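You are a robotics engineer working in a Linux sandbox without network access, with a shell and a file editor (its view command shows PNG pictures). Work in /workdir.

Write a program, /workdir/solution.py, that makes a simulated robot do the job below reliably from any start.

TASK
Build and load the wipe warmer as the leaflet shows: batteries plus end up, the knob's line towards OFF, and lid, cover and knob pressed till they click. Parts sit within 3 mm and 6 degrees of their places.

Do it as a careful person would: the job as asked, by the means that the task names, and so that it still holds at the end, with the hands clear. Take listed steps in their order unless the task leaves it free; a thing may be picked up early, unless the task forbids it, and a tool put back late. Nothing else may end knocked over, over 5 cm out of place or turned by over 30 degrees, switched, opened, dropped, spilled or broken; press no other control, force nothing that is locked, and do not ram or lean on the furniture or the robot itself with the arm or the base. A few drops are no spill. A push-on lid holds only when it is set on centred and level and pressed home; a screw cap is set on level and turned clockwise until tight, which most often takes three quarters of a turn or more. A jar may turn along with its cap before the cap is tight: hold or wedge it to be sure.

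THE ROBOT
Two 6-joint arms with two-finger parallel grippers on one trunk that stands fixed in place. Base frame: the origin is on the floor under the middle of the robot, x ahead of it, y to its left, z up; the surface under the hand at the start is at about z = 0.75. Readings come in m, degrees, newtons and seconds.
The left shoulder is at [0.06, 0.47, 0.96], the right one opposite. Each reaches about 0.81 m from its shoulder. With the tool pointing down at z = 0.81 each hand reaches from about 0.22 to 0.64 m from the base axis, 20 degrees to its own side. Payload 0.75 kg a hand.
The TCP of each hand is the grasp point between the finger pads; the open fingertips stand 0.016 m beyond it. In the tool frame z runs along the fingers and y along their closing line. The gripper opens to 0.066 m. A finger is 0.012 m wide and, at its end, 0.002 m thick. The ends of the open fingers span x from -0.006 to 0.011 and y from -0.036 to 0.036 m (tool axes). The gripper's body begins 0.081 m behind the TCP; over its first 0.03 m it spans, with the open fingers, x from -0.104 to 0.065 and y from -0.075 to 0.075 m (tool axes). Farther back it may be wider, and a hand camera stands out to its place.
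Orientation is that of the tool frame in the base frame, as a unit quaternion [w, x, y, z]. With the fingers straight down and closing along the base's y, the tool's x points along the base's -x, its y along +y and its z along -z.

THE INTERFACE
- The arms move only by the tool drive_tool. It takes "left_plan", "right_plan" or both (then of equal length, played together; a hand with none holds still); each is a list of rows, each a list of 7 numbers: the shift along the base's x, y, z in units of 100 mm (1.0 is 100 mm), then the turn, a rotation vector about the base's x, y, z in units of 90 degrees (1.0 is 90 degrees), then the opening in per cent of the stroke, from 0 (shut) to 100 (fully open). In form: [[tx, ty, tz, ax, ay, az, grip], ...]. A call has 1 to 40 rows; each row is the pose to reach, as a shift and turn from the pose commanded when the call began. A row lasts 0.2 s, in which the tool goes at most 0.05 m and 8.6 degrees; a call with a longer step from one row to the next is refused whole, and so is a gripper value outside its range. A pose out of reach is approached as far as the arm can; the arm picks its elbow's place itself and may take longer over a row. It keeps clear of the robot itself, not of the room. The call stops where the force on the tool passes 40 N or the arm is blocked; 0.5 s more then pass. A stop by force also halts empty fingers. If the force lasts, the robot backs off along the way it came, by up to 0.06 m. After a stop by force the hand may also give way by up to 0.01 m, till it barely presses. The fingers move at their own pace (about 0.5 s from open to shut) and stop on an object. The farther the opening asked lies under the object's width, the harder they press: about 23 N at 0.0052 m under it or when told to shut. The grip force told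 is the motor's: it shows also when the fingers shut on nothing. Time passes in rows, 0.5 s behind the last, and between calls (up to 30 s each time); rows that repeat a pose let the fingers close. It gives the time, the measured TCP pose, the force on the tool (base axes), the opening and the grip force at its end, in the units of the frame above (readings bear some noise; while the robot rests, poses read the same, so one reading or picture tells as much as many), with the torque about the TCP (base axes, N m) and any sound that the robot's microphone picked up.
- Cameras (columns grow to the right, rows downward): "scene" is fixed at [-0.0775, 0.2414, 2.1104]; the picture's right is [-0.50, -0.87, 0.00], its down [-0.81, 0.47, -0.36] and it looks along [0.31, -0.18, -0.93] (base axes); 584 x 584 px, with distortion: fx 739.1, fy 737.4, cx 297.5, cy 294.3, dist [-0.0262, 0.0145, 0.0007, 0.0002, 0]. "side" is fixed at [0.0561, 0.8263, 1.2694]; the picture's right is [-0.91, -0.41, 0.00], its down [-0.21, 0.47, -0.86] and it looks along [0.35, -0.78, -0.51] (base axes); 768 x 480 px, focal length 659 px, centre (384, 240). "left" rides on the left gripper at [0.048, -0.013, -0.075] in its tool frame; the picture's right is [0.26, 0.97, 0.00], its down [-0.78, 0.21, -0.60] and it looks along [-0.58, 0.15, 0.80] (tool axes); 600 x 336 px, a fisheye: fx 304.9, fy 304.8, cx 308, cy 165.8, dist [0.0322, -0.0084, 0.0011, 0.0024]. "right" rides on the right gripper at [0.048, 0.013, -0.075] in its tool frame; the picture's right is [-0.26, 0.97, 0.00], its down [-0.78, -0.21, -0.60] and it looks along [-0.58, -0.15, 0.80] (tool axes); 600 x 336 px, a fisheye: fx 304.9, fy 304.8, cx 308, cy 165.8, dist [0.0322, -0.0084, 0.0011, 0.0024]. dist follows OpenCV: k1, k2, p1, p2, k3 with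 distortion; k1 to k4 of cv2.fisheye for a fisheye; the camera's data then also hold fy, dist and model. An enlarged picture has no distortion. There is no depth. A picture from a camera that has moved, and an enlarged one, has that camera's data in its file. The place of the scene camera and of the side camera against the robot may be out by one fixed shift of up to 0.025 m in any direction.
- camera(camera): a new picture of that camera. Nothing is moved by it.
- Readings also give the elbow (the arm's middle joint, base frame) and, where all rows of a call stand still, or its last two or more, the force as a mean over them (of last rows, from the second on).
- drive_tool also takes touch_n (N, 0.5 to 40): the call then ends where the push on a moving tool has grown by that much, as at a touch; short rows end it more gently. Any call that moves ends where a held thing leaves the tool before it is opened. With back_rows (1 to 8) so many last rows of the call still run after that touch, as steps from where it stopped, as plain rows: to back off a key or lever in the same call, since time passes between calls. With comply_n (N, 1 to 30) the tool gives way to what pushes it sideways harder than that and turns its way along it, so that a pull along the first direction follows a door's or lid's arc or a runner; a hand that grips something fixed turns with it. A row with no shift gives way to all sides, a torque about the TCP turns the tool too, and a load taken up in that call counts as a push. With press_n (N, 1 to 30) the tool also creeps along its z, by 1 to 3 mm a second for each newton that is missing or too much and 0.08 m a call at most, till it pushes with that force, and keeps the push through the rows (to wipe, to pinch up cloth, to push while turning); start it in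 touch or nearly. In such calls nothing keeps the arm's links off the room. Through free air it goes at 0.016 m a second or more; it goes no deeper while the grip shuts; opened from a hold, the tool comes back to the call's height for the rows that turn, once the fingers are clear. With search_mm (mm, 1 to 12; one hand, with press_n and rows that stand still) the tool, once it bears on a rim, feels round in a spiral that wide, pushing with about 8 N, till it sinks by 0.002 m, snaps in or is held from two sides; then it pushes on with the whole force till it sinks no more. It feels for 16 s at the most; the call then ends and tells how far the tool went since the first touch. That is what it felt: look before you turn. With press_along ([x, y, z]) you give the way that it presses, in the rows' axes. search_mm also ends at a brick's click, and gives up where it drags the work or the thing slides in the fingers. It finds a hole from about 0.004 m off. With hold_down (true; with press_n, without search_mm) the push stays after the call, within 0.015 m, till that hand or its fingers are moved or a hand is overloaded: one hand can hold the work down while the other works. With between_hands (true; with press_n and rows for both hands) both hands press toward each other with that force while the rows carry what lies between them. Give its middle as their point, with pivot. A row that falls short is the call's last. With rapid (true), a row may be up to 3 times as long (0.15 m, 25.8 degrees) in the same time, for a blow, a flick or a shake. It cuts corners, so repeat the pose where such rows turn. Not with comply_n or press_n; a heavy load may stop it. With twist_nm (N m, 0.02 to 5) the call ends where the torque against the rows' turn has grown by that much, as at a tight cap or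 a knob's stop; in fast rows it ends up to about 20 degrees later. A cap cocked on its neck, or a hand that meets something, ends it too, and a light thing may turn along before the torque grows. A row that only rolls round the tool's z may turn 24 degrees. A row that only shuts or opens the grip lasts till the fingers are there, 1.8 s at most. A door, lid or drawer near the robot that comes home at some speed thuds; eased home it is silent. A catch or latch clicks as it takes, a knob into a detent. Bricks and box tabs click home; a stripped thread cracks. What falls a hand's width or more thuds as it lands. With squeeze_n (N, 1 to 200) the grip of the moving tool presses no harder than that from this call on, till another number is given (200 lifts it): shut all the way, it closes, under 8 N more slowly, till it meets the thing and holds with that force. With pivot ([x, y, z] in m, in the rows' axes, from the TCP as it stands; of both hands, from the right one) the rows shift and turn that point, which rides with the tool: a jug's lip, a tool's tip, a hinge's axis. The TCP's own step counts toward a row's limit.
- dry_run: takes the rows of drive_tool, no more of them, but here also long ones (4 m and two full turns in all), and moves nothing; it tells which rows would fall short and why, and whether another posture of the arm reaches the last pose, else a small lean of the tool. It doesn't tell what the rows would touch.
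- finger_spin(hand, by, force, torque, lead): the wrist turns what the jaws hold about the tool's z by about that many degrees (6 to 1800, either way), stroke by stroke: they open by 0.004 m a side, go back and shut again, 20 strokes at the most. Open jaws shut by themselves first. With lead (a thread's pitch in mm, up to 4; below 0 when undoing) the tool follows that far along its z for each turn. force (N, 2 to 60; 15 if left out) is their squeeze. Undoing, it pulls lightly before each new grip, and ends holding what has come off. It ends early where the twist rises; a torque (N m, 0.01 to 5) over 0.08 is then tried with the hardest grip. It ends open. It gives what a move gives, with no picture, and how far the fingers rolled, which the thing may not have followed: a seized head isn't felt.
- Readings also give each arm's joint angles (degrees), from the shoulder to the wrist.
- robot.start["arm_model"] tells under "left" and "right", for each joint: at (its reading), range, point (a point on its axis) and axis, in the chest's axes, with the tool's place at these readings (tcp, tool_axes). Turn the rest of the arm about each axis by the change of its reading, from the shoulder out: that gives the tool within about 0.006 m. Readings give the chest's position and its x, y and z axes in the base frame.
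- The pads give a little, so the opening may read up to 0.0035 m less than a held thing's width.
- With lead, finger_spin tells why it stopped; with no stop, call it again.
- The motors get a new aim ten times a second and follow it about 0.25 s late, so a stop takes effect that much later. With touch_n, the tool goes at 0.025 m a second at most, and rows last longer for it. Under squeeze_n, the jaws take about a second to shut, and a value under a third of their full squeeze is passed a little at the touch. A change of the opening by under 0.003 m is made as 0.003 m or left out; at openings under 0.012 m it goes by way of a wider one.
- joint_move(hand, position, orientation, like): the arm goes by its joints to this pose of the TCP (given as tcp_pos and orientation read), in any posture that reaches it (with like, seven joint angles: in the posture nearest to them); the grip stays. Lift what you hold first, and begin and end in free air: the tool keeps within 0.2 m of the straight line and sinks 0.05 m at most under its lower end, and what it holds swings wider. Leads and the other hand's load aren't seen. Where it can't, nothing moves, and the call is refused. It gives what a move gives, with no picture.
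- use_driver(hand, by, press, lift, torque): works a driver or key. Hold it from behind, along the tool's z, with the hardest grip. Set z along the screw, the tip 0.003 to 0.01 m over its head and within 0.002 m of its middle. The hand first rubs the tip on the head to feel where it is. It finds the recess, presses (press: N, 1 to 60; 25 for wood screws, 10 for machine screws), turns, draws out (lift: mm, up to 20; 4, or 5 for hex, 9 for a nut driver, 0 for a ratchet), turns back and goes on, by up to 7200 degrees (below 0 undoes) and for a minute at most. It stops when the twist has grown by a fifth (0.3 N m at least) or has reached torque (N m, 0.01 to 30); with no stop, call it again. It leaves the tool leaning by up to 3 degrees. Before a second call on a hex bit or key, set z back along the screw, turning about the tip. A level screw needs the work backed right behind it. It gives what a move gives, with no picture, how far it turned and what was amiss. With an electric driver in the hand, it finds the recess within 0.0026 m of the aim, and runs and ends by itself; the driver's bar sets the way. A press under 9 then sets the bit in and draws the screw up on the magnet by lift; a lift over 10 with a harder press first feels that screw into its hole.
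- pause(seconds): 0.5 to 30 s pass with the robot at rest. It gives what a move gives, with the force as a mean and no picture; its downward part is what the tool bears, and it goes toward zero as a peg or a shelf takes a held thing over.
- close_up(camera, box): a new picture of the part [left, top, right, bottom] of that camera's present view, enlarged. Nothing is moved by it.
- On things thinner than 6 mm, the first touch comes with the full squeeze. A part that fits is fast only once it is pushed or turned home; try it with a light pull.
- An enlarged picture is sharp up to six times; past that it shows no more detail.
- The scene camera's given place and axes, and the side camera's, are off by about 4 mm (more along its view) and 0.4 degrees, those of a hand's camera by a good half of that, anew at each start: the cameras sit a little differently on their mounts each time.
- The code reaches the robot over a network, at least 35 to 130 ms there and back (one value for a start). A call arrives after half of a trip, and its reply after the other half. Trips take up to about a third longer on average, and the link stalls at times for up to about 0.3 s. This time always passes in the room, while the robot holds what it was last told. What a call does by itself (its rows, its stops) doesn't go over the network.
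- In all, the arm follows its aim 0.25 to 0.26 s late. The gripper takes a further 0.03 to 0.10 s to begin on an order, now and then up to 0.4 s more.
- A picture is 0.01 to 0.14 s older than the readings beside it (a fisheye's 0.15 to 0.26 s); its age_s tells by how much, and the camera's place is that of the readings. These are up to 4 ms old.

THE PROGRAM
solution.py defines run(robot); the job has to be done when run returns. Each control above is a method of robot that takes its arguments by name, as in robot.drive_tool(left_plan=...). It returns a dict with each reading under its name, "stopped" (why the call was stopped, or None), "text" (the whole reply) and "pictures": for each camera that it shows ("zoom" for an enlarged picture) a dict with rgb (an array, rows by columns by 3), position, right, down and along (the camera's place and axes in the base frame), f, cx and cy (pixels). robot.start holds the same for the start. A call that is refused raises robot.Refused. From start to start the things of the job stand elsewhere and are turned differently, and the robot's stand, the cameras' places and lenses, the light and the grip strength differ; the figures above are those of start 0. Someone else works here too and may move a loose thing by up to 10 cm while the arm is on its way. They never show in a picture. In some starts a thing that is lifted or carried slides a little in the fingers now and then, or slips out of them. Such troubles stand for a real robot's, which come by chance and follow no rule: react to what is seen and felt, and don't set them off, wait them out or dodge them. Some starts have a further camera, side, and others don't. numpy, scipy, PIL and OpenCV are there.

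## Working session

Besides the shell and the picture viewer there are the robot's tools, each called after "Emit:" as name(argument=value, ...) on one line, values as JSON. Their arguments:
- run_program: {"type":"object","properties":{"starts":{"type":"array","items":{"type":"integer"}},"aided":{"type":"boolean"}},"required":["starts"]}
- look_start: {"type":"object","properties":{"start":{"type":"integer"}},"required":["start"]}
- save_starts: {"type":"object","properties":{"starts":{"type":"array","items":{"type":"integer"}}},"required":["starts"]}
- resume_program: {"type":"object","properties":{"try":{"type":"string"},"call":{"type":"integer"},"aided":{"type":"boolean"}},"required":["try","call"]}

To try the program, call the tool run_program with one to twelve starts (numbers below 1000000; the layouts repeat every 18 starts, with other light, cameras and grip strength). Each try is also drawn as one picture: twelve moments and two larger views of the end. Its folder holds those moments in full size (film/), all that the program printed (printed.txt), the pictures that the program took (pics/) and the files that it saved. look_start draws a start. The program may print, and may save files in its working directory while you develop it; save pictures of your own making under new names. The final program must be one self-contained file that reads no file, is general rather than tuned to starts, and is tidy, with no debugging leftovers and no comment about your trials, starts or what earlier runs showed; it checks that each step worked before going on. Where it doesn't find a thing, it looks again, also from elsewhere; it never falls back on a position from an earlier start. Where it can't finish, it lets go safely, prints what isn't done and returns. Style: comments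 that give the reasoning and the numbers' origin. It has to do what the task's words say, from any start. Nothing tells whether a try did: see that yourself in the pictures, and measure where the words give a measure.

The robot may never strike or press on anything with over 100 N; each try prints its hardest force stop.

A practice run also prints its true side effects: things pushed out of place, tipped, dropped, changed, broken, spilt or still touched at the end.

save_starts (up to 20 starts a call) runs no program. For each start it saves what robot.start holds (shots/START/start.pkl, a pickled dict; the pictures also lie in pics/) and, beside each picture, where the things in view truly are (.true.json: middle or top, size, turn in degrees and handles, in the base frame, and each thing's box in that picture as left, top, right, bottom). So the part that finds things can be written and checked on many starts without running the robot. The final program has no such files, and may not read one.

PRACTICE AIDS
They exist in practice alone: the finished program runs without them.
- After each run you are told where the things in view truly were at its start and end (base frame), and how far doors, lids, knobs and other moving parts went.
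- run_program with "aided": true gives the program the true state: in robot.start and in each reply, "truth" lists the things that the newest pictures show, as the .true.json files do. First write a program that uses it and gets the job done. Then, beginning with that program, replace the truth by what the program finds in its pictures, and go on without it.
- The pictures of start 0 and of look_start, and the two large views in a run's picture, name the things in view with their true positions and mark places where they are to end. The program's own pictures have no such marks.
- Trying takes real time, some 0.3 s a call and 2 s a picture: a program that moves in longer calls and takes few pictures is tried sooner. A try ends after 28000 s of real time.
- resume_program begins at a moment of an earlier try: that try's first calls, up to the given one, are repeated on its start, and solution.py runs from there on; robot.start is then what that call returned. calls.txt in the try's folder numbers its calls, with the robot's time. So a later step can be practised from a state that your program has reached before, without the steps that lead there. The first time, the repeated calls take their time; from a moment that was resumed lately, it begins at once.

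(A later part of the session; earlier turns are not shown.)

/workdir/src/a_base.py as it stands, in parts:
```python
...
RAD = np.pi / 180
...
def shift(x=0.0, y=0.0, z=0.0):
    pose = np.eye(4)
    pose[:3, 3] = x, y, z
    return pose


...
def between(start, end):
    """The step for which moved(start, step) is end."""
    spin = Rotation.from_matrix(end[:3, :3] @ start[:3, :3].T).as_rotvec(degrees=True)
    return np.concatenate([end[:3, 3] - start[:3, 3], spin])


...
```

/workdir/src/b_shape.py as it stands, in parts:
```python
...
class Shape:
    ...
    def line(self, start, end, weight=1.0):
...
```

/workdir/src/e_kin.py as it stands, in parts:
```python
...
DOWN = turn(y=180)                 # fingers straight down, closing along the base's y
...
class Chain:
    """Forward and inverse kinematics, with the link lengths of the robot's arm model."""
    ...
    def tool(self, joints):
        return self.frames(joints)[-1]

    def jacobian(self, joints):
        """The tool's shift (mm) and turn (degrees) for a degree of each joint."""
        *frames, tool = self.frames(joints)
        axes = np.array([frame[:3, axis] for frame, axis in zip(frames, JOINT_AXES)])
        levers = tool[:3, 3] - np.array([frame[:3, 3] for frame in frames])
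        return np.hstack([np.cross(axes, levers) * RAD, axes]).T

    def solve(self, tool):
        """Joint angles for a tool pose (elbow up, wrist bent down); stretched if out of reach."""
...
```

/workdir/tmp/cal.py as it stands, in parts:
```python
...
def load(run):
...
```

```bash
cd /workdir && cat geo.py explib.py
```

```text
# parametric models for measuring the parts
exec(open('/workdir/src/a_base.py').read());exec(open('/workdir/src/b_shape.py').read());exec(open('/workdir/src/d_vision.py').read())
import pickle
from types import SimpleNamespace as NS
def housing(p):
    s=Shape((226,116,76)); c=(-38,0); h=p.h
    s.ring(150,116,p.r,h,c,keep=lambda x,y:x<35)
    s.line((p.seam,-48,h),(p.seam,48,h),0.0)
    s.ring(p.cx,p.cy,0,p.cz,c,inner=True); s.ring(p.cx+2*p.cw,p.cy+2*p.cw,0,h,c,up=0,weight=.5)
    s.ring(p.cx,p.cy,0,p.floor,c,up=0,weight=0.1)
    s.ring(76,116,0,p.h2,(75,0),keep=lambda x,y:x>38)
    s.ring(226,116,8,0,up=-1,bevel=0.5,weight=0.4)
    s.corners(150,116,8,5,63,c,weight=.6)
    s.ring(p.rx,p.ry,3,p.rh,(p.rcx,p.rcy),bevel=.7,weight=.7)
    s.ring(p.ix,p.iy,0,p.rh,(p.rcx,p.rcy),bevel=.7,inner=True,weight=.7)
    s.ring(p.rx,p.ry,3,p.h2,(p.rcx,p.rcy),up=-1,weight=.5)
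    s.step=2.
    for y in (p.w1,p.w2): s.ring(p.wd,p.wd,p.wd/2,p.wz,(p.wx,y),inner=True)
    s.step=1.3
    s.ring(p.sd,p.sd,p.sd/2,p.sh,(p.sx,p.sy),bevel=.8)
    s.step=2.5
    s.corners(p.sd,p.sd,p.sd/2,65,75,(p.sx,p.sy))
    s.walls(150,116,8,7.6,0,p.cz-.1,c); s.walls(150,116,8,5.5,0,h-.1,c); s.block(226,116,8,0,p.floor-.1); s.block(76,116,0,0,min(p.h2,p.wz)-.1,(75,0)); s.walls(p.rx-.2,p.ry-.2,3,(p.rx-p.ix)/2-.2,60,p.rh-.1,(p.rcx,p.rcy)); s.block(7.4,7.4,3.7,60,p.sh-.1,(p.sx,p.sy))
    return s
def heater(p):
    s=Shape((131,97,26))
    s.ring(131,97,p.r,4,bevel=p.b); s.block(131,97,p.r,0,3.9)
    s.ring(p.fx,p.fy,0,p.h,bevel=1); s.ring(p.fx,p.fy,0,p.t,up=-1,weight=.3);s.corners(p.fx,p.fy,1,4,25); s.block(p.fx-.1,p.fy-.1,0,0,p.h-.1)
    return s
def tub(p):
    s=Shape((131,97,44))
    for k in (-1,1):
        c=(k*(131-p.wx)/2,0)
        s.ring(p.wx,97,3,p.h,c,keep=lambda x,y:abs(x)>6); s.ring(p.wx-2*p.t,97-2*p.t,1,p.cz,c,inner=True); s.ring(p.wx-2*p.t2,97-2*p.t2,1,p.h,c,up=0,weight=.5)
        s.ring(p.wx,97,3,0,c,bevel=.5,up=-1,weight=.5); s.corners(p.wx,97,3,1,43,c)
        s.ring(p.wx-2*p.t,97-2*p.t,1,p.fl,c,up=0,weight=.1)
        s.walls(p.wx,97,3,p.t-.1,0,p.cz-.1,c); s.block(p.wx,97,3,0,1,c)
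    s.block(12,94,0,30,p.h-.1)
    return s
def stack(p):
    s=Shape((53,89,30))
    s.ring(p.sx,p.sy,p.r,30); s.ring(53,89,p.r,0,up=-1,weight=.5); s.corners(53,89,p.r,1,29); s.block(p.sx-.1,p.sy-.1,p.r,0,29.9)
    return s
def press(p):
    s=Shape((53,89,15),2)
    s.ring(53,89,0,p.t,bevel=.3); s.block(53,89,0,0,p.t-.1); s.ring(53,89,0,0,up=-1,weight=.3)
    s.ring(p.cx,p.cy,5,p.h,bevel=.7); s.ring(p.cx-2*p.w,p.cy-2*p.w,2.5,p.h,bevel=.7,inner=True); s.walls(p.cx-.1,p.cy-.1,5,p.w-.1,0,p.h-.1)
    s.ring(p.cx,p.cy,5,p.t,up=-1,weight=.3)
    return s
def lid(p):
    s=Shape((146,112,32))
    s.ring(146,112,8,10,bevel=.7); s.ring(146,112,8,p.u,bevel=.7,up=-1); s.block(146,112,8,p.u,10)
    for k in (-1,1): s.ring(p.ox,p.oy,p.ox/2-1,p.oz,(k*p.oc,0),up=0)
    s.ring(p.hx,p.hy,2,p.h,bevel=2,weight=.5); s.block(p.hx-.1,p.hy-.1,2,10,p.h-.1); s.ring(p.hx,p.hy,2,10,up=-1,weight=.3)
    return s
def cover(p):
    s=Shape((43,74,20),2)
    s.ring(p.sx,74,3,p.h,bevel=p.b); s.ring(p.sx,74,3,0,up=-1,bevel=.3,weight=.5); s.corners(p.sx,74,3,1,19); s.block(p.sx-.1,74,3,0,p.h-.1)
    return s
def tray(p):
    s=Shape((270,300,14),5)
    s.ring(270,300,p.r,p.z); s.ring(270-2*p.i,300-2*p.i,p.r,0,up=-1,weight=.3); s.walls(269.9,299.9,p.r,3,p.z-2,p.z-.1); s.block(269.9-2*p.i,299.9-2*p.i,p.r,0,11)
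    return s
M={'warmer housing':(housing,dict(h=64,h2=64,r=8,cz=62,cw=1.5,seam=37,cx=134,cy=100,floor=10,rx=36,ry=67,ix=30,iy=61,rh=70,rcx=75,rcy=20,w1=5,w2=35,wd=27,wz=64,wx=75,sd=8,sh=76,sx=75,sy=-36)),
 'heater plate':(heater,dict(r=4,b=.6,t=4,fx=5,fy=60,h=26)),'twin tub':(tub,dict(wx=60.5,h=44,t=2.5,t2=1.3,cz=42.5,fl=2.5)),'wipe stack':(stack,dict(sx=53,sy=89,r=4)),
 'press plate':(press,dict(t=2,cx=22,cy=44,h=15,w=2.5)),'warmer lid':(lid,dict(u=6,ox=22,oy=48,oz=10.5,oc=35.5,hx=12,hy=60,h=32)),
 'battery cover':(cover,dict(sx=43,h=20,b=1)),'parts tray':(tray,dict(r=14,z=13,i=1))}
FING={'left':[[(0,350),(245,322),(245,365),(125,600),(0,600)],[(400,365),(600,470),(600,600),(422,600),(382,400)]],
      'right':[[(0,470),(230,360),(250,400),(215,600),(0,600)],[(392,315),(600,325),(600,600),(525,600),(392,360)]]}
def mkview(l):
    v=View(l['pic'])
    if l['cam'] in FING:
        for poly in FING[l['cam']]:
            q=(np.array(poly)-(315.7,408))/269*v.f+v.centre
            cv2.fillPoly(v.free,[q.astype(np.int32)],0)
    return v
def tpose(t): return flat(t['centre'][0]*1e3,t['centre'][1]*1e3,t['foot_top_z'][0]*1e3,t['yaw'])
def draw(v,items,scale=1):
    im=cv2.resize(v.rgb[...,::-1],None,fx=scale,fy=scale,interpolation=cv2.INTER_CUBIC).copy()
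    for s,p in items:
        for q in Edges(v,s,p).pixel: cv2.circle(im,tuple((((q+.5)*scale-.5)*16).astype(int)),12,(0,0,255),-1,cv2.LINE_AA,4)
    return im
def multi(v,s,g,hand,n=25,seed=0):
    rng=np.random.default_rng(seed); best=None
    for k in range(n):
        if hand: C=moved(v.pose,rng.normal(size=6)*[4,4,4,2.5,2.5,2.5]*(k>0)); st=C@inv(v.pose)@g
        else: st=moved(g,np.r_[rng.uniform(-28,28,2),0,0,0,0]*(k>0))
        if best is not None and k>n*.6: st=moved(best.pose,rng.normal(size=6)*[3,3,3,1,1,1])
        f=fit_edges(v,s,g,[20,20,10,4,4,4] if hand else [30,30,15,.5,.5,1],reaches=(24,12,6,3),start=st)
        if best is None or f.support*f.score>best.support*best.score: best=f
    return best
import numpy as np, pickle, time, os
from scipy.spatial.transform import Rotation as Rot
DOWN=np.diag([-1.,1,-1])
def Rz(d): return Rot.from_euler('z',d,degrees=True).as_matrix()
def Ry(d): return Rot.from_euler('y',d,degrees=True).as_matrix()
def Rx(d): return Rot.from_euler('x',d,degrees=True).as_matrix()
class X:
    def __init__(s,robot):
        s.r=robot; s.last=dict(robot.start); s.grip={'left':100,'right':100}; s.log=[]
    def pose(s,h):
        q=s.last[h+'_orientation']
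        return np.array(s.last[h+'_tcp_pos']), Rot.from_quat([q[1],q[2],q[3],q[0]]).as_matrix()
    def upd(s,r):
        s.last.update({k:v for k,v in r.items() if k!='pictures'}); return r
    def rel(s,h,d,w=(0,0,0),step=0.04,hold=0,n=None,**kw):
        d=np.array(d,float); w=np.array(w,float)
        n=n or max(1,int(np.ceil(max(np.linalg.norm(d)/step,np.linalg.norm(w)/8))))
        rows=[[*(d*10*k/n),*(w/90*k/n),s.grip[h]] for k in range(1,n+1)]
        rows+= [rows[-1]]*hold
        return s.upd(s.r.drive_tool(**{h+'_plan':[[float(v) for v in r] for r in rows]},**kw))
    def go(s,h,p,R,it=1,**kw):
        for _ in range(it):
            p0,R0=s.pose(h)
            r=s.rel(h,np.array(p)-p0,Rot.from_matrix(R@R0.T).as_rotvec(degrees=True),**kw)
        return r
    def pic(s,cam,box=None,tag=''):
        r=s.r.camera(camera=cam) if box is None else s.r.close_up(camera=cam,box=[int(b) for b in box])
        p=list(r['pictures'].values())[0]
        s.log.append(dict(tag=tag,cam=cam,box=box,pic=p,state={k:v for k,v in s.last.items() if k not in('pictures',)},truth=r.get('truth')))
        return r
    def save(s): pickle.dump(s.log,open('log.pkl','wb'))
```

```bash
cd /workdir && export OMP_NUM_THREADS=1 && python3 - <<'E'
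import pickle,numpy as np
np.set_printoptions(precision=2,suppress=True,linewidth=200)
for s in (0,):
    log,st=pickle.load(open(f'runs/007_start{s}/log.pkl','rb'))
    prev=None
    for l in log[:48]:
        d=l['qc']-(prev['q'] if prev else l['qc'])
        print(l['h'][0],l['tag'].ljust(6),'d',d,'e',l['q']-l['qc'],'F',l['F'][:3],l['t'])
        prev=l
    print(st['arm_model']['left']['range'],st['arm_model']['right']['range'])
E
```

```text
l big    d [0. 0. 0. 0. 0. 0.] e [-0.13  0.04  0.05  0.1   0.21  0.17] F [ 0.1 -0.8  2. ] 3.8
l still  d [ 0.13 -0.04 -0.05 -0.1  -0.21 -0.17] e [-0.13  0.04  0.05  0.1   0.11  0.17] F [ 0.5 -0.6  1.3] 5.3
l r0     d [ 0.2  -0.12  0.59  0.   -0.64  0.19] e [-0.1   0.12  0.11 -0.   -0.06 -0.09] F [ 0.5 -1.6  0.6] 6.1
l still  d [ 0.1  -0.12 -0.11  0.    0.06  0.09] e [-0.1   0.12  0.21 -0.   -0.16 -0.09] F [ 0.1 -0.2  3. ] 7.7
l r1     d [ 0.81  0.53 -1.55 -1.37  0.07 -0.23] e [-0.21  0.27  0.85  0.27  0.03  0.23] F [-4.   3.   0.3] 8.9
l r0     d [-1.97 -0.97 -1.39  0.27  0.05 -0.59] e [ 0.07  1.07  0.49 -0.07  0.35 -0.01] F [-2.3  0.9 -0.6] 9.6
l r1     d [ 1.57 -0.32  0.62  2.17 -0.47  0.68] e [ 0.13  0.32 -0.02 -0.47  0.07  0.42] F [ 0.7 -1.7  1.8] 10.8
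l still  d [-0.13 -0.32  0.02  0.47 -0.07 -0.42] e [ 0.23  0.42 -0.02 -0.47 -0.03  0.52] F [ 1.3 -2.   1. ] 12.4
l r0     d [ 0.07 -0.99 -0.59 -1.82  0.23 -0.65] e [-0.07  0.99  0.59  0.12  0.07  0.55] F [-2.6  1.4  0.4] 13.3
l r1     d [-1.08 -1.17 -0.01  1.34  0.61 -0.42] e [ 0.38  1.17  0.01 -0.14  0.19  0.32] F [ 0.2  0.1 -0.8] 14.4
l r0     d [-0.17 -1.12  0.93  1.09 -1.67  0.84] e [ 0.07  1.12 -0.13 -0.09 -0.03 -0.44] F [ 2.7 -2.4 -0.1] 15.2
l still  d [-0.07 -1.12  0.13  0.09  0.03  0.44] e [ 0.07  1.12 -0.03 -0.09 -0.03 -0.44] F [ 3.1 -1.9  0. ] 16.8
l r1     d [ 1.13 -0.57 -0.48 -1.71  2.75  0.89] e [-0.33  0.57  0.48  0.11  0.15 -0.19] F [-2.9  2.3  0.5] 18.0
l r0     d [ 0.61 -0.25 -0.39 -1.01 -1.61 -1.12] e [-0.31  0.45  0.39  0.21  0.41  0.42] F [-2.   1.3  0.6] 18.8
l r1     d [-1.55 -1.01 -0.32  1.7  -1.59 -1.74] e [ 0.35  1.11  0.22 -0.3  -0.01  0.64] F [ 1.6 -0.6 -0.8] 20.0
l still  d [-0.35 -1.11 -0.22  0.3   0.01 -0.64] e [ 0.35  1.11  0.22 -0.2  -0.01  0.44] F [ 1.4 -0.3 -1.8] 21.6
l r0     d [ 0.16 -2.04  1.09 -1.    1.52 -0.03] e [-0.26  1.44 -0.19  0.3  -0.02  0.03] F [ 3.2 -3.5 -1.6] 22.4
l r1     d [ 1.48  0.05 -0.92 -2.   -0.26  0.91] e [-0.28  0.25  0.92  0.1   0.06 -0.11] F [-3.2  2.1  0.1] 23.6
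l r0     d [-0.07 -1.41  0.27  0.78 -0.77  0.36] e [-0.03  1.31  0.13  0.02 -0.03 -0.26] F [ 4.  -2.3 -1.2] 24.4
l still  d [ 0.03 -1.31 -0.13 -0.02  0.03  0.26] e [-0.13  1.21  0.13  0.12 -0.03 -0.26] F [ 3.8 -2.4 -0.7] 25.9
l r1     d [-0.44  0.36 -1.76  0.57  0.31 -1.76] e [ 0.44  0.34  0.96 -0.57 -0.01  1.06] F [-2.8  3.  -0.1] 27.1
l r0     d [-1.24 -1.16 -0.57  2.49 -0.36  1.72] e [ 0.14  1.16  0.57 -0.09  0.26 -0.42] F [ 1.4 -1.7 -1.6] 27.9
l r1     d [ 0.45 -0.6  -1.58 -1.94  0.74 -0.24] e [-0.15  0.6   0.78  0.14  0.06  0.14] F [-1.8  0.9 -0.5] 29.1
l still  d [ 0.15 -0.6  -0.78 -0.14 -0.06 -0.14] e [-0.05  0.6   0.78  0.04  0.06  0.14] F [-1.6  0.8 -0.7] 30.6
l r0     d [ 0.32 -1.89 -1.69 -0.7   0.19 -0.18] e [-0.22  1.49  0.69  0.1   0.11  0.18] F [ 0.  -0.2 -2.9] 31.5
l r1     d [ 0.03 -1.79  1.52  0.02 -1.32 -0.55] e [-0.03  1.49 -0.12  0.08  0.02  0.25] F [ 3.7 -2.9 -0.3] 32.7
l r0     d [-1.22 -0.61 -1.33  1.31  0.62 -0.67] e [ 0.32  0.61  0.83  0.09 -0.12  0.47] F [-3.1  2.3 -0.3] 33.5
l still  d [-0.32 -0.61 -0.83 -0.09  0.12 -0.47] e [ 0.32  0.61  0.73  0.19 -0.02  0.47] F [-1.6  3.  -0.7] 35.1
l r1     d [ 1.44 -1.3   1.27  0.43  0.94  0.49] e [-0.34  1.3  -0.07 -0.03 -0.14 -0.39] F [ 3.2 -2.5 -0.9] 36.2
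l r0     d [ 0.4  -0.34 -1.27 -2.13 -0.84 -1.54] e [0.   0.34 0.77 0.23 0.34 0.64] F [-2.7  2.5  0.3] 37.0
l r1     d [-1.33 -0.69 -1.42  0.17 -1.25  0.39] e [0.23 0.79 0.82 0.03 0.25 0.01] F [-3.5  2.3  0. ] 38.2
l still  d [-0.23 -0.79 -0.82 -0.03 -0.25 -0.01] e [0.23 0.79 0.82 0.03 0.25 0.01] F [-1.6  2.9  0.3] 39.8
l r0     d [ 0.84 -0.15 -0.26  2.04  2.19  0.88] e [ 0.06  0.25  0.26 -0.34 -0.19  0.02] F [-0.6  0.2  0.8] 40.7
l r1     d [-1.69 -0.31  0.09 -0.28 -0.84 -0.79] e [ 0.49  0.41  0.11 -0.02  0.04  0.49] F [ 0.8 -1.4  1.6] 41.8
l dither d [ 1.12 -1.36 -2.35 -0.51 -1.21  0.21] e [ 0.08  0.76  0.45  0.11  0.11 -0.11] F [ 0.7 -0.9  0.3] 44.4
l dither d [-0.45 -0.49  0.6  -0.51  0.68 -2.46] e [ 0.05  0.89  0.4  -0.09 -0.08  0.16] F [-0.1 -0.3 -0.1] 47.0
l dither d [ 0.31 -1.01 -0.73 -1.8   0.6   1.03] e [ 0.39  0.91  0.33 -0.   -0.    0.57] F [-0.6  1.6 -0.7] 49.6
l dither d [-0.89 -0.98  2.67  2.35 -0.42 -1.76] e [0.29 0.88 0.43 0.15 0.12 0.26] F [ 1.3 -1.1 -0.9] 52.2
l dither d [ 1.01 -0.19 -1.18 -0.05  0.71  1.6 ] e [ 0.19  0.49  0.48  0.05 -0.01  0.4 ] F [-1.1  0.8  0.4] 54.7
l dither d [-0.81 -1.13 -3.02  0.93 -2.84 -1.01] e [ 0.11  0.73  0.92 -0.03  0.24  0.01] F [-2.4  1.7 -1.2] 57.3
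l dither d [-0.6  -1.27  1.16 -1.2   1.25  0.75] e [-0.    1.17  0.54  0.1   0.25  0.25] F [ 1.2 -1.2 -1.6] 59.9
l dither d [-0.16  0.29 -0.8  -0.37 -1.75 -2.08] e [ 0.16  0.51  0.6   0.07 -0.05  0.18] F [0.4 1.5 0.9] 62.5
l big    d [-13.83  34.92 -65.07   0.4   29.85 -12.83] e [ 0.23  0.18  1.47 -0.1  -0.25  0.23] F [-4.9  6.6 -1.3] 65.0
l still  d [-0.23 -0.18 -1.47  0.1   0.25 -0.23] e [ 0.23  0.38  1.27 -0.1  -0.15  0.23] F [-5.3  7.2  0. ] 66.5
l r0     d [ 0.42 -0.41 -1.55  1.74 -1.14 -0.82] e [-0.12  0.51  1.15 -0.34  0.14  0.42] F [-5.   5.8 -0.7] 67.3
l still  d [ 0.12 -0.51 -1.15  0.34 -0.14 -0.42] e [-0.12  0.51  1.05 -0.24  0.14  0.32] F [-5.   6.8 -0.7] 68.9
l r1     d [-0.81 -0.12 -1.43 -2.01 -0.46  1.  ] e [ 0.11  0.82  0.63  0.41  0.26 -0.3 ] F [-5.   5.7 -0.4] 70.2
l r0     d [ 0.65 -1.46  0.19 -1.09  0.87  0.95] e [-0.15  1.36  0.31  0.09 -0.47 -0.35] F [ 3.  -4.1  0. ] 70.9
[[-175.0, 175.0], [-104.0, 70.0], [0.0, 0.0], [2.0, 178.0], [-175.0, 175.0], [-105.0, 126.0], [-175.0, 175.0]] [[-175.0, 175.0], [-104.0, 70.0], [0.0, 0.0], [2.0, 178.0], [-175.0, 175.0], [-105.0, 126.0], [-175.0, 175.0]]
```

```bash
cd /workdir && export OMP_NUM_THREADS=1 && python3 -c "import matplotlib; print(matplotlib.__version__)"; cat > tmp/plot7.py <<'E'
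import pickle,numpy as np,cv2
rows=[]
for s in (0,21):
    log,st=pickle.load(open(f'runs/007_start{s}/log.pkl','rb'))
    for h in ('left','right'):
        L=[l for l in log if l['h']==h]
        ims=[np.full((260,260,3),255,np.uint8) for j in range(6)]
        for im in ims:
            for k in range(-3,4): 
                cv2.line(im,(130+k*40,0),(130+k*40,259),(200,200,200) if k else (0,0,0)); cv2.line(im,(0,160+k*80),(259,160+k*80),(200,200,200) if k else (0,0,0))
        nb=0
        for p,l in zip(L,L[1:]):
            d=l['qc']-p['q']; e=l['q']-l['qc']; nb+=l['tag']=='big'
            col={'r0':(255,0,0),'r1':(255,0,0),'still':(0,160,0),'dither':(0,0,255),'big':(0,0,0)}[l['tag']]
            for j in range(6): cv2.circle(ims[j],(int(130+np.clip(d[j],-3.1,3.1)*40),int(160-e[j]*80)),3,col,-1 if nb==0 else 1)
        rows.append(np.hstack(ims))
cv2.imwrite('tmp/a.png',np.vstack(rows))
E
python3 tmp/plot7.py
```

```text
Traceback (most recent call last):
  File "<string>", line 1, in <module>
    import matplotlib; print(matplotlib.__version__)
    ^^^^^^^^^^^^^^^^^
ModuleNotFoundError: No module named 'matplotlib'
```

View /workdir/tmp/a.png

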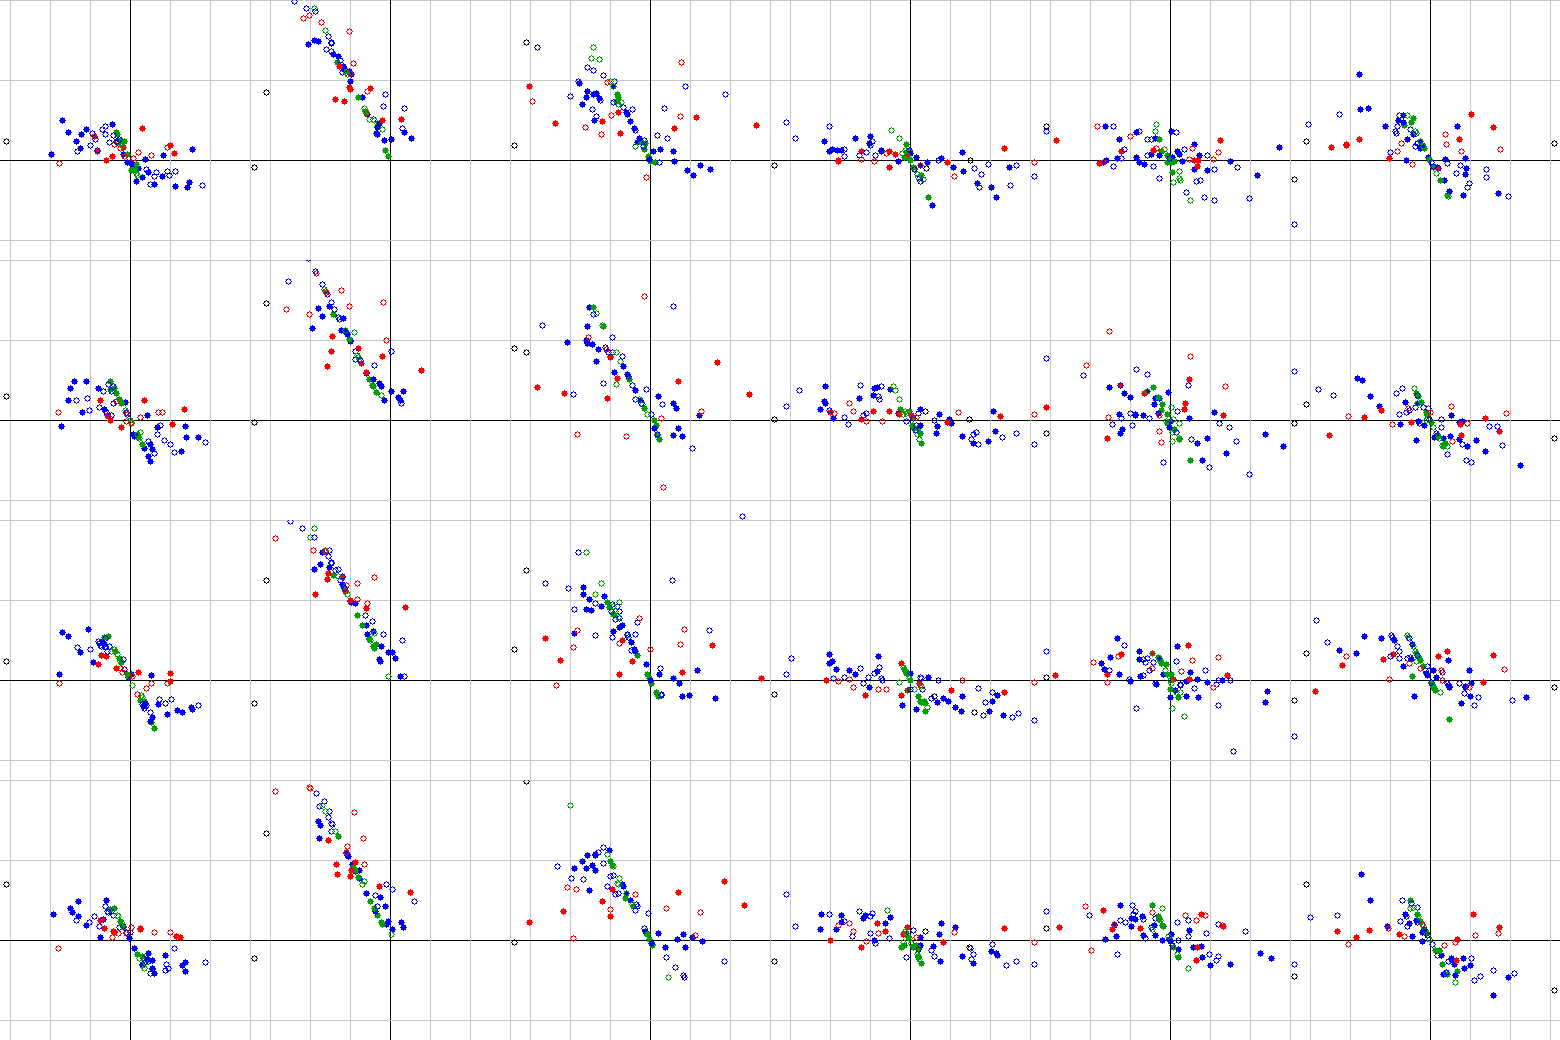

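```bash
cd /workdir && export OMP_NUM_THREADS=1 && cat > tmp/fit7.py <<'E'
exec(open('/workdir/src/a_base.py').read());exec(open('/workdir/src/e_kin.py').read())
import pickle
from scipy.optimize import least_squares
np.set_printoptions(precision=2,suppress=True,linewidth=200)
for s in (0,21):
    log,st=pickle.load(open(f'runs/007_start{s}/log.pkl','rb'))
    for h in ('left','right'):
        ch=Chain(st,h)
        L=[l for l in log if l['h']==h]
        # stiffness: J^T F = K e + g
        tau=[];E=[];nb=[];k=0
        for l in L:
            k+=l['tag']=='big'
            J=ch.jacobian(l['q']); J=J*np.array([1e-3/RAD]*3+[1]*3)[:,None]
            tau.append(J.T@l['F']);E.append(l['q']-l['qc']);nb.append(k)
        tau=np.array(tau);E=np.array(E);nb=np.array(nb)
        for g in (1,2):
            idx=[i for i in range(1,len(L)) if nb[i]==g and L[i]['tag'] in('r0','r1')]
            D=np.array([L[i]['qc']-L[i-1]['q'] for i in idx]);e=E[idx]
            out=[]
            for j in range(6):
                r=least_squares(lambda p:np.clip(-D[:,j],p[0],p[1])-e[:,j],[np.percentile(e[:,j],20),np.percentile(e[:,j],80)])
                m=nb==g; c=np.polyfit(E[m,j],tau[m,j],1)
                out.append([*r.x,r.fun.std(),c[0]/RAD,c[1],(np.polyval(c,E[m,j])-tau[m,j]).std()])
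            print(s,h,g,L[idx[0]]['q']);print(np.array(out).T)
E
python3 tmp/fit7.py
```

```text
0 left 1 [-39.2   8.  117.1   0.1  55.1 -38.9]
[[ -0.16   0.28  -0.02  -0.16   0.04  -0.14]
 [  0.3    1.48   0.79   0.15   0.11   0.5 ]
 [  0.14   0.07   0.11   0.15   0.15   0.23]
 [ 13.57  20.37 156.77   6.3   78.87   5.26]
 [ -0.03  -0.21  -1.    -0.01  -0.05  -0.01]
 [  0.19   0.37   0.47   0.1    0.53   0.04]]
0 left 2 [-52.6  44.7  53.1   1.3  82.4 -53.3]
[[ -0.2    0.61   0.41  -0.18  -0.29  -0.22]
 [  0.26   2.18   0.98   0.19   0.13   0.39]
 [  0.08   0.12   0.26   0.12   0.25   0.12]
 [  5.62  -2.47 109.78   5.21  74.69   7.31]
 [  0.     0.46  -1.12   0.     0.15  -0.01]
 [  0.24   0.81   1.33   0.1    1.11   0.03]]
0 right 1 [ 39.5   8.3 116.9   0.   55.2  39.5]
[[ -0.27   0.34  -0.02  -0.08  -0.23  -0.22]
 [  0.27   1.31   1.01   0.26   0.16   0.17]
 [  0.16   0.07   0.17   0.13   0.18   0.19]
 [  8.87  10.46 118.75   7.27   2.45   6.28]
 [ -0.02  -0.03  -0.84  -0.01   0.     0.  ]
 [  0.16   0.41   0.62   0.09   0.61   0.03]]
0 right 2 [53.6 45.3 52.7  1.4 82.2 52.7]
[[-0.27  0.58 -0.01 -0.16 -0.09 -0.26]
 [ 0.25  2.09  0.92  0.2   0.27  0.21]
 [ 0.11  0.14  0.45  0.14  0.35  0.15]
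 [21.07 10.16 29.16  5.34 47.32  7.05]
 [-0.03  0.04 -0.07 -0.01 -0.04  0.01]
 [ 0.3   0.69  1.3   0.12  0.99  0.03]]
21 left 1 [-39.7   8.4 116.8   0.1  55.4 -39.3]
[[ -0.37   0.27  -0.07  -0.27  -0.05  -0.1 ]
 [  0.42   1.46   0.9    0.1    0.19   0.32]
 [  0.15   0.08   0.14   0.15   0.17   0.19]
 [ 23.37  17.36 144.2   -3.45  18.74   5.12]
 [  0.06  -0.1   -0.82  -0.    -0.02  -0.03]
 [  0.18   0.49   0.52   0.12   0.6    0.05]]
21 left 2 [-52.8  45.   52.5   1.2  82.7 -53.3]
[[-0.31  0.46  0.42 -0.22 -0.17 -0.13]
 [ 0.43  2.12  1.06  0.07  0.14  0.43]
 [ 0.05  0.14  0.32  0.15  0.26  0.13]
 [ 9.72 -1.46 91.59  2.1  78.69  7.63]
 [ 0.03  0.41 -0.82  0.03  0.12 -0.01]
 [ 0.25  0.8   1.27  0.1   1.05  0.03]]
21 right 1 [ 39.4   8.2 117.   -0.1  55.4  39.4]
[[ -0.3    0.27  -0.02  -0.09  -0.16  -0.39]
 [  0.32   1.39   0.93   0.21   0.16   0.36]
 [  0.1    0.08   0.09   0.13   0.12   0.16]
 [ 17.7   20.68 133.79  -4.83   1.     6.89]
 [ -0.03  -0.19  -0.93  -0.01   0.01  -0.  ]
 [  0.18   0.42   0.54   0.1    0.55   0.04]]
21 right 2 [53.4 44.9 52.7  1.4 82.7 52.6]
[[ -0.3    0.56  -0.29  -0.18  -0.01  -0.36]
 [  0.3    2.37   0.9    0.22   0.23   0.3 ]
 [  0.08   0.08   0.16   0.15   0.17   0.09]
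 [  7.81   0.49 125.41   4.35  -6.14   9.14]
 [ -0.     0.46  -0.64   0.     0.26   0.  ]
 [  0.32   0.73   0.79   0.11   1.12   0.02]]
```

```bash
cd /workdir && cat src/a_base.py src/e_kin.py > solution.py && cat >> solution.py <<'E'
import pickle
def run(robot):
    np.set_printoptions(precision=2,suppress=True,linewidth=200)
    log=[]
    for h,sg in (('right',-1),):
        ch=Chain(robot.start,h)
        st={'cmd':shift(330,250*sg,950)@DOWN}
        r=robot.joint_move(hand=h,position=[.33,.25*sg,.95],orientation=[0,0,1,0])
        def go(qs,tag):
            Ts=[ch.tool(q) for q in qs]
            rows=[[*map(float,between(st['cmd'],T)/[100,100,100,90,90,90]),100] for T in Ts]
            r=robot.drive_tool(**{h+'_plan':rows}); st['cmd']=Ts[-1]; st['q']=qs[-1]
            log.append(dict(h=h,tag=tag,qc=qs[-1],q=np.array(r[h+'_joint angles'])[[0,1,3,4,5,6]]*ch.signs,p=np.array(r[h+'_tcp_pos'])*1e3,o=r[h+'_orientation'],el=np.array(r[h+'_elbow'])*1e3,F=np.r_[r[h+'_wrist_force'],r[h+'_wrist_torque']],t=r['t'],text=r['text']))
        st['q']=ch.solve(st['cmd'])
        q0=ch.solve(shift(390,30*sg,900)@DOWN); go(list(np.linspace(st['q'],q0,10)[1:]),'big')
        for k in range(4): go([q0],'still')
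        amp=np.array([.1,.2,.2,.1,.1,.1])
        for k in list(range(1,9))+list(range(7,-9,-1))+list(range(-7,9)): go([q0+amp*k],'all')
        go([q0]*2,'back')
        for j in range(5):
            for a in (1,2,3,2,1,0,-1,0):
                q=q0.copy(); q[j]+=a; go([q],'j%d'%j)
    pickle.dump((log,{k:v for k,v in robot.start.items() if k!='pictures'}),open('log.pkl','wb'))
E
```

```text
(no output)
```

Emit:
run_program(starts=[0], aided=true)

```text
start 0: the program ran to its end; ended at 72 s after 87 calls; force stops 0; side effects: none; picture: runs/008_start0/film.png
truly, at the start (base frame, m): warmer housing middle [0.378, 0.006, 0.788], turned 6.0 degrees; heater plate middle [0.353, 0.368, 0.767], turned -93.0 degrees; twin tub middle [0.473, 0.359, 0.776], turned 89.0 degrees; wipe stack middle [0.345, 0.236, 0.769], turned -93.0 degrees; press plate middle [0.288, -0.33, 0.761], turned -98.0 degrees; wipe stack middle [0.485, 0.228, 0.769], turned -93.0 degrees; press plate middle [0.426, -0.35, 0.761], turned -98.0 degrees; battery middle [0.281, -0.139, 0.779], turned -98.0 degrees; battery middle [0.345, -0.148, 0.779], turned -98.0 degrees; warmer lid middle [0.448, -0.216, 0.77], turned -98.0 degrees; battery cover middle [0.301, -0.204, 0.764], turned -98.0 degrees; heat knob middle [0.292, -0.267, 0.763], turned -98.0 degrees; parts tray middle [0.42, 0.314, 0.757], turned -93.0 degrees; parts tray middle [0.37, -0.253, 0.757], turned -98.0 degrees; wipe warmer leaflet middle [0.658, -0.01, 0.883], turned -94.0 degrees
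truly, at the end (base frame, m): warmer housing middle [0.378, 0.006, 0.788], turned 6.0 degrees; heater plate middle [0.353, 0.368, 0.767], turned -93.0 degrees; twin tub middle [0.473, 0.359, 0.776], turned 89.0 degrees; wipe stack middle [0.345, 0.236, 0.769], turned -93.0 degrees; press plate middle [0.288, -0.33, 0.761], turned -98.0 degrees; wipe stack middle [0.485, 0.228, 0.769], turned -93.0 degrees; press plate middle [0.426, -0.35, 0.761], turned -98.0 degrees; battery middle [0.281, -0.139, 0.779], turned -98.0 degrees; battery middle [0.345, -0.148, 0.779], turned -98.0 degrees; warmer lid middle [0.448, -0.216, 0.77], turned -98.0 degrees; battery cover middle [0.301, -0.204, 0.764], turned -98.0 degrees; heat knob middle [0.292, -0.267, 0.763], turned -98.0 degrees; parts tray middle [0.37, -0.253, 0.757], turned -98.0 degrees; wipe warmer leaflet middle [0.658, -0.01, 0.883], turned -94.0 degrees; parts tray middle [0.42, 0.314, 0.757], turned -93.0 degrees; wet wipe middle [0.659, -0.288, 0.759], its own corners [[0.671, -0.269, 0.756], [0.707, -0.249, 0.753], [0.607, -0.331, 0.772], [0.615, -0.344, 0.75]], 27% lying open
```

```bash
cd /workdir && export OMP_NUM_THREADS=1 && cat > tmp/p8.py <<'E'
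exec(open('/workdir/src/a_base.py').read());exec(open('/workdir/src/e_kin.py').read())
import pickle
np.set_printoptions(precision=2,suppress=True,linewidth=200,sign=' ',floatmode='fixed')
log,st=pickle.load(open('runs/008_start0/log.pkl','rb'))
ch=Chain(st,'right'); q0=log[0]['qc']
for l in log:
    print(l['tag'].ljust(5),'%5.1f'%(l['qc']-q0)[int(l['tag'][1]) if l['tag'][0]=='j' else 0],' '.join('%5.2f'%v for v in l['q']-q0),'|',' '.join('%5.1f'%v for v in l['p']-ch.tool(l['qc'])[:3,3]),'|',' '.join('%4.1f'%v for v in l['F'][:3]))
print(log[-1]['text'])
E
python3 tmp/p8.py
```

```text
big     0.0 -0.23  0.89  0.35  0.00  0.46 -0.33 |  -0.6  -4.6  -9.9 | -4.9 -8.0 -1.0
still   0.0 -0.23  0.99  0.15  0.00  0.56 -0.23 |  -0.4  -4.3 -10.1 | -5.5 -7.0 -0.7
still   0.0 -0.23  0.99  0.15  0.00  0.56 -0.23 |  -0.4  -4.3 -10.1 | -5.4 -7.3 -0.8
still   0.0 -0.23  0.99  0.15  0.00  0.56 -0.23 |  -0.4  -4.3 -10.1 | -5.2 -7.4 -1.4
still   0.0 -0.23  0.99  0.15  0.00  0.56 -0.23 |  -0.4  -4.3 -10.1 | -5.3 -7.5 -1.3
all     0.1 -0.23  1.09  0.15  0.00  0.66 -0.23 |   0.9  -4.2  -8.5 | -3.5 -5.8 -0.1
all     0.2 -0.23  1.09  0.15  0.00  0.46 -0.13 |   3.1  -3.3  -5.8 |  1.0 -0.7  1.6
all     0.3 -0.13  1.29  0.45  0.50  0.26 -0.13 |   2.8  -2.6  -5.4 |  1.7  1.3  1.5
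all     0.4 -0.03  1.59  0.55  0.50  0.56  0.07 |   3.0  -2.5  -5.5 |  1.4  2.2  2.7
all     0.5  0.07  1.89  1.15  0.50  0.86  0.27 |   1.0  -4.8  -8.7 | -4.2 -6.4 -0.2
all     0.6  0.27  1.89  1.25  0.50  0.56  0.37 |   2.3  -2.9  -6.7 | -1.0 -0.3  0.7
all     0.7  0.37  1.89  2.05  0.50  0.36  0.57 |   1.6  -3.8  -7.7 | -1.1 -2.8  0.1
all     0.8  0.57  2.09  2.05  0.60  0.66  0.77 |   1.5  -3.5  -7.0 |  0.2 -2.0  0.3
all     0.7  0.57  2.19  1.95  0.60  1.16  0.77 |  -1.7  -5.3 -10.0 | -5.9 -8.3 -0.2
all     0.6  0.57  2.19  1.85  0.80  1.06  0.77 |  -3.5  -4.8 -12.1 | -5.3 -7.8 -0.8
all     0.5  0.57  2.19  1.85  0.60  0.56  0.47 |  -3.8  -4.0 -15.2 | -1.8 -1.4  0.0
all     0.4  0.57  2.19  1.85  0.50  0.26  0.37 |  -4.8  -3.8 -17.9 | -1.9 -1.9 -1.5
all     0.3  0.57  2.19  1.45  0.30  0.56  0.37 |  -5.8  -4.0 -19.0 | -2.1 -2.4 -1.7
all     0.2  0.57  2.19  1.45  0.20  0.06  0.37 |  -6.2  -2.9 -22.0 |  5.6  7.1 -1.2
all     0.1  0.47  1.99  1.45  0.10 -0.14  0.27 |  -6.6  -3.4 -23.0 |  3.9  5.3 -1.3
all     0.0  0.17  1.99  1.35  0.00 -0.04  0.07 |  -6.7  -5.4 -25.5 | -0.8 -0.5 -2.6
all    -0.1  0.17  1.99  1.05  0.00 -0.04  0.07 |  -7.3  -4.4 -27.0 | -0.7  0.4 -2.3
all    -0.2  0.07  1.99  0.45  0.00  0.06 -0.13 |  -6.6  -3.8 -26.9 | -1.2  0.1 -2.6
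all    -0.3 -0.13  1.49  0.15  0.00 -0.34 -0.23 |  -5.4  -2.6 -24.6 |  2.9  3.6 -1.2
all    -0.4 -0.23  1.39 -0.25 -0.10 -0.34 -0.43 |  -4.8  -2.1 -23.7 |  3.9  7.1 -0.7
all    -0.5 -0.33  1.09 -0.25 -0.20 -0.64 -0.53 |  -4.4  -2.2 -23.8 |  5.1  6.3 -1.3
all    -0.6 -0.43  0.99 -0.45 -0.20 -0.44 -0.63 |  -5.4  -2.8 -25.2 | -1.0 -1.6 -2.0
all    -0.7 -0.43  0.79 -0.65 -0.70 -0.74 -0.73 |  -4.9  -2.5 -26.1 |  1.7  3.0 -0.8
all    -0.8 -0.53  0.29 -0.75 -0.70 -0.94 -0.73 |  -5.4  -1.5 -23.6 |  3.8  6.3 -1.5
all    -0.7 -0.53  0.29 -0.75 -0.80 -0.54 -0.73 |  -4.3  -2.6 -20.2 | -2.7 -3.8 -1.7
all    -0.6 -0.53  0.29 -0.75 -0.60 -0.34 -0.73 |  -3.0  -2.6 -17.2 | -3.9 -4.4 -2.0
all    -0.5 -0.53  0.29 -0.75 -0.50 -0.54 -0.73 |  -1.1  -1.4 -14.1 |  0.8  1.1  0.4
all    -0.4 -0.53  0.29 -0.75 -0.40 -0.14 -0.73 |  -0.3  -2.4 -11.5 | -1.8 -1.8 -0.1
all    -0.3 -0.53  0.29 -0.75 -0.40 -0.14 -0.73 |   1.5  -2.1  -8.4 |  3.1  2.0  1.7
all    -0.2 -0.33  0.29 -0.65 -0.40 -0.14 -0.63 |   2.0  -1.4  -5.7 |  0.2  0.5  1.7
all    -0.1 -0.33  0.59 -0.25  0.00  0.06 -0.63 |   1.2  -2.3  -7.1 | -1.0 -1.5  0.0
all     0.0 -0.33  0.59  0.05  0.00 -0.04 -0.53 |   2.5  -2.5  -5.5 |  2.0  0.2  1.4
all     0.1 -0.03  1.09  0.25  0.00  0.26 -0.13 |   0.3  -2.7  -8.7 |  0.7  0.3  0.9
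all     0.2  0.07  1.09  0.35  0.00  0.36 -0.03 |   1.1  -2.6  -6.6 |  0.0 -1.4  1.8
all     0.3  0.07  1.09  0.95  0.40  0.16 -0.03 |   0.6  -2.7  -6.8 |  2.1  1.8  1.0
all     0.4  0.07  1.19  1.65  0.50  0.06  0.07 |   0.7  -4.3  -7.8 | -1.0 -2.8  0.8
all     0.5  0.17  1.39  1.65  0.50  0.46  0.27 |   0.7  -4.6  -7.2 | -0.5 -3.2  1.0
all     0.6  0.27  1.69  1.65  0.50  0.46  0.37 |   1.6  -3.6  -6.8 | -0.7 -1.8  1.1
all     0.7  0.57  1.69  1.95  0.50  0.36  0.67 |   1.0  -2.4  -5.1 |  0.2  1.4  1.6
all     0.8  0.57  2.09  1.95  0.90  0.76  0.67 |   0.4  -2.8  -6.1 |  1.0 -0.9  1.2
back    0.0  0.07  1.79  1.45  0.10 -0.14 -0.23 |  -5.3  -5.6 -24.4 | -1.0 -1.0 -3.0
j0      1.0  0.87  1.79  1.05  0.00  0.06  0.07 |  -2.7  -6.4 -22.6 | -1.1 -1.9 -2.0
j0      2.0  1.77  1.79  1.05  0.20 -0.34  0.07 |  -1.6  -5.7 -22.5 |  0.7  1.5 -0.9
j0      3.0  2.97  1.79  1.05  0.10  0.16  0.17 |  -3.6  -6.1 -22.6 | -0.5 -2.5 -2.9
j0      2.0  2.27  1.79  1.05 -0.10 -0.14  0.07 |  -5.5  -3.4 -22.3 |  1.7  3.7 -1.6
j0      1.0  0.97  1.79  1.05  0.10 -0.04 -0.13 |  -4.2  -4.9 -22.3 |  0.9  1.4 -2.4
j0      0.0  0.37  1.79  1.05 -0.10 -0.44 -0.03 |  -5.5  -2.2 -22.4 |  4.3  6.3  0.2
j0     -1.0 -0.93  1.79  0.95  0.00 -0.14 -0.23 |  -4.3  -4.4 -22.4 | -0.1 -0.5 -1.4
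j0      0.0 -0.23  1.79  0.65  0.00  0.06 -0.03 |  -1.4  -5.3 -20.4 |  3.5  4.2 -1.3
j1      1.0 -0.23  1.79  0.65 -0.10 -0.14 -0.03 |  -0.2  -4.0 -10.8 | -3.1 -3.6  0.5
j1      2.0 -0.23  2.59  0.65  0.00 -0.04 -0.03 |  -0.2  -4.0  -8.6 | -3.0 -4.6  0.7
j1      3.0 -0.23  3.69  0.55  0.00  0.06 -0.03 |  -0.7  -4.3  -9.1 | -4.0 -5.4  0.2
j1      2.0 -0.23  3.69  0.55  0.00  0.16 -0.03 |  -1.6  -5.6 -18.3 |  1.5  1.1 -0.7
j1      1.0 -0.23  3.39  0.55  0.10  0.06 -0.23 |  -2.6  -5.9 -25.5 |  4.4  4.7 -1.0
j1      0.0 -0.23  1.89  0.85  0.10 -0.44 -0.13 |  -1.0  -4.7 -22.3 |  5.7  7.9 -0.4
j1     -1.0 -0.23  1.29  0.95  0.00 -0.04 -0.13 |  -2.0  -6.2 -27.0 |  0.8  0.8 -1.9
j1      0.0 -0.23  1.29  0.85  0.00 -0.24 -0.03 |  -1.1  -4.5 -17.3 | -0.5 -0.3 -1.2
j2      1.0 -0.23  1.29  1.05  0.10  0.16 -0.03 |  -0.1  -2.7 -12.5 |  3.2  4.1  0.7
j2      2.0 -0.23  1.29  2.05  0.10 -0.04 -0.13 |   0.1  -2.4 -12.7 |  3.2  4.7  0.8
j2      3.0 -0.23  1.29  3.25  0.10 -0.14 -0.13 |  -0.1  -2.6 -13.6 |  4.1  5.7  1.3
j2      2.0 -0.23  1.29  3.15  0.00 -0.04 -0.03 |  -2.4  -6.3 -18.2 | -2.5 -4.2 -1.4
j2      1.0 -0.23  1.29  1.85 -0.10  0.16 -0.03 |  -1.5  -6.1 -16.5 | -2.9 -3.0 -1.1
j2      0.0 -0.23  1.29  1.15 -0.20  0.06 -0.03 |  -1.6  -6.9 -18.3 | -2.6 -3.8 -1.2
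j2     -1.0 -0.13  1.29 -0.15 -0.10  0.16  0.07 |  -2.0  -5.2 -17.0 | -2.7 -3.7 -0.9
j2      0.0 -0.13  1.29  0.45  0.00 -0.44  0.07 |  -0.3  -2.5 -15.1 |  3.9  5.7  1.1
j3      1.0 -0.13  1.29  0.55  1.00  0.06 -0.03 |  -1.8  -3.8 -15.6 | -3.3 -3.7 -1.5
j3      2.0 -0.13  1.29  0.55  1.70  0.06 -0.03 |  -0.5  -4.6 -15.6 |  0.9  1.1  0.2
j3      3.0 -0.13  1.29  0.55  2.80 -0.04 -0.03 |  -0.8  -4.0 -15.6 |  1.9  1.7 -0.1
j3      2.0 -0.13  1.29  0.55  2.10  0.16 -0.03 |  -2.1  -4.0 -15.2 | -3.0 -3.6 -1.7
j3      1.0 -0.13  1.29  0.55  1.40 -0.04 -0.03 |  -2.6  -3.0 -15.4 |  0.1  0.1 -0.2
j3      0.0 -0.13  1.29  0.55  0.10  0.26 -0.03 |  -2.4  -4.1 -15.5 | -3.8 -6.2 -1.2
j3     -1.0 -0.13  1.29  0.55 -0.70  0.06 -0.13 |  -2.5  -3.0 -15.4 |  0.1  0.7 -0.7
j3      0.0 -0.13  1.29  0.65 -0.20 -0.34 -0.13 |  -0.6  -3.3 -16.1 |  4.5  6.1  0.7
j4      1.0 -0.13  1.29  1.05 -0.10  0.26 -0.13 |  -0.8  -3.3 -17.8 |  3.3  4.1 -0.6
j4      2.0 -0.13  1.29  0.95 -0.10  1.56 -0.13 |  -1.6  -4.0 -17.5 |  1.1  0.5 -0.2
j4      3.0 -0.13  1.29  0.95  0.00  2.86 -0.13 |  -2.3  -4.8 -17.4 | -0.7 -1.5 -1.0
j4      2.0 -0.13  1.29  0.95 -0.10  2.06 -0.13 |  -2.4  -5.7 -17.3 | -2.1 -2.8 -1.0
j4      1.0 -0.13  1.29  0.75 -0.10  1.36 -0.13 |  -2.3  -5.4 -16.2 | -1.4 -1.8 -1.0
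j4      0.0 -0.13  1.29  0.75  0.00  0.16 -0.13 |  -2.0  -4.8 -16.4 | -1.8 -2.7 -0.6
j4     -1.0 -0.13  1.29  0.75 -0.10 -0.74 -0.13 |  -2.2  -5.3 -16.6 | -1.4 -1.9 -0.7
j4      0.0 -0.13  1.29  0.75  0.00 -0.64 -0.13 |  -0.7  -2.7 -16.5 |  4.8  6.4  1.3
t: 71.9
left_tcp_pos: [0.3325, 0.1183, 0.9828]
left_orientation: [-0.007, 0.002, 1.0, 0.01]
left_wrist_force: [0.0, -0.3, -0.3]
left_wrist_torque: [-0.02, -0.09, 0.0]
left_grip_width: 0.066
left_finger_force: 0.1
left_joint angles: [52.2, 18.7, 0.0, 79.4, 0.0, 83.3, 52.0]
left_elbow: [0.1542, 0.3489, 1.225]
right_tcp_pos: [0.3893, -0.0327, 0.8835]
right_orientation: [-0.007, 0.0, 1.0, -0.01]
right_wrist_force: [4.8, 6.4, 1.3]
right_wrist_torque: [0.0, -0.05, 0.01]
right_grip_width: 0.066
right_finger_force: 0.1
right_joint angles: [53.0, 45.5, 0.0, 53.0, 0.0, 82.9, 53.0]
right_elbow: [0.2139, -0.2661, 1.128]
right joints allow a turn about the tool's z of: [120.0, -220.0]
chest position: [-0.0, 0.0001, 0.9599]
chest axes: [[1.0, 0.0, 0.0], [0.0, 1.0, 0.0], [0.0, 0.0, 1.0]]
```

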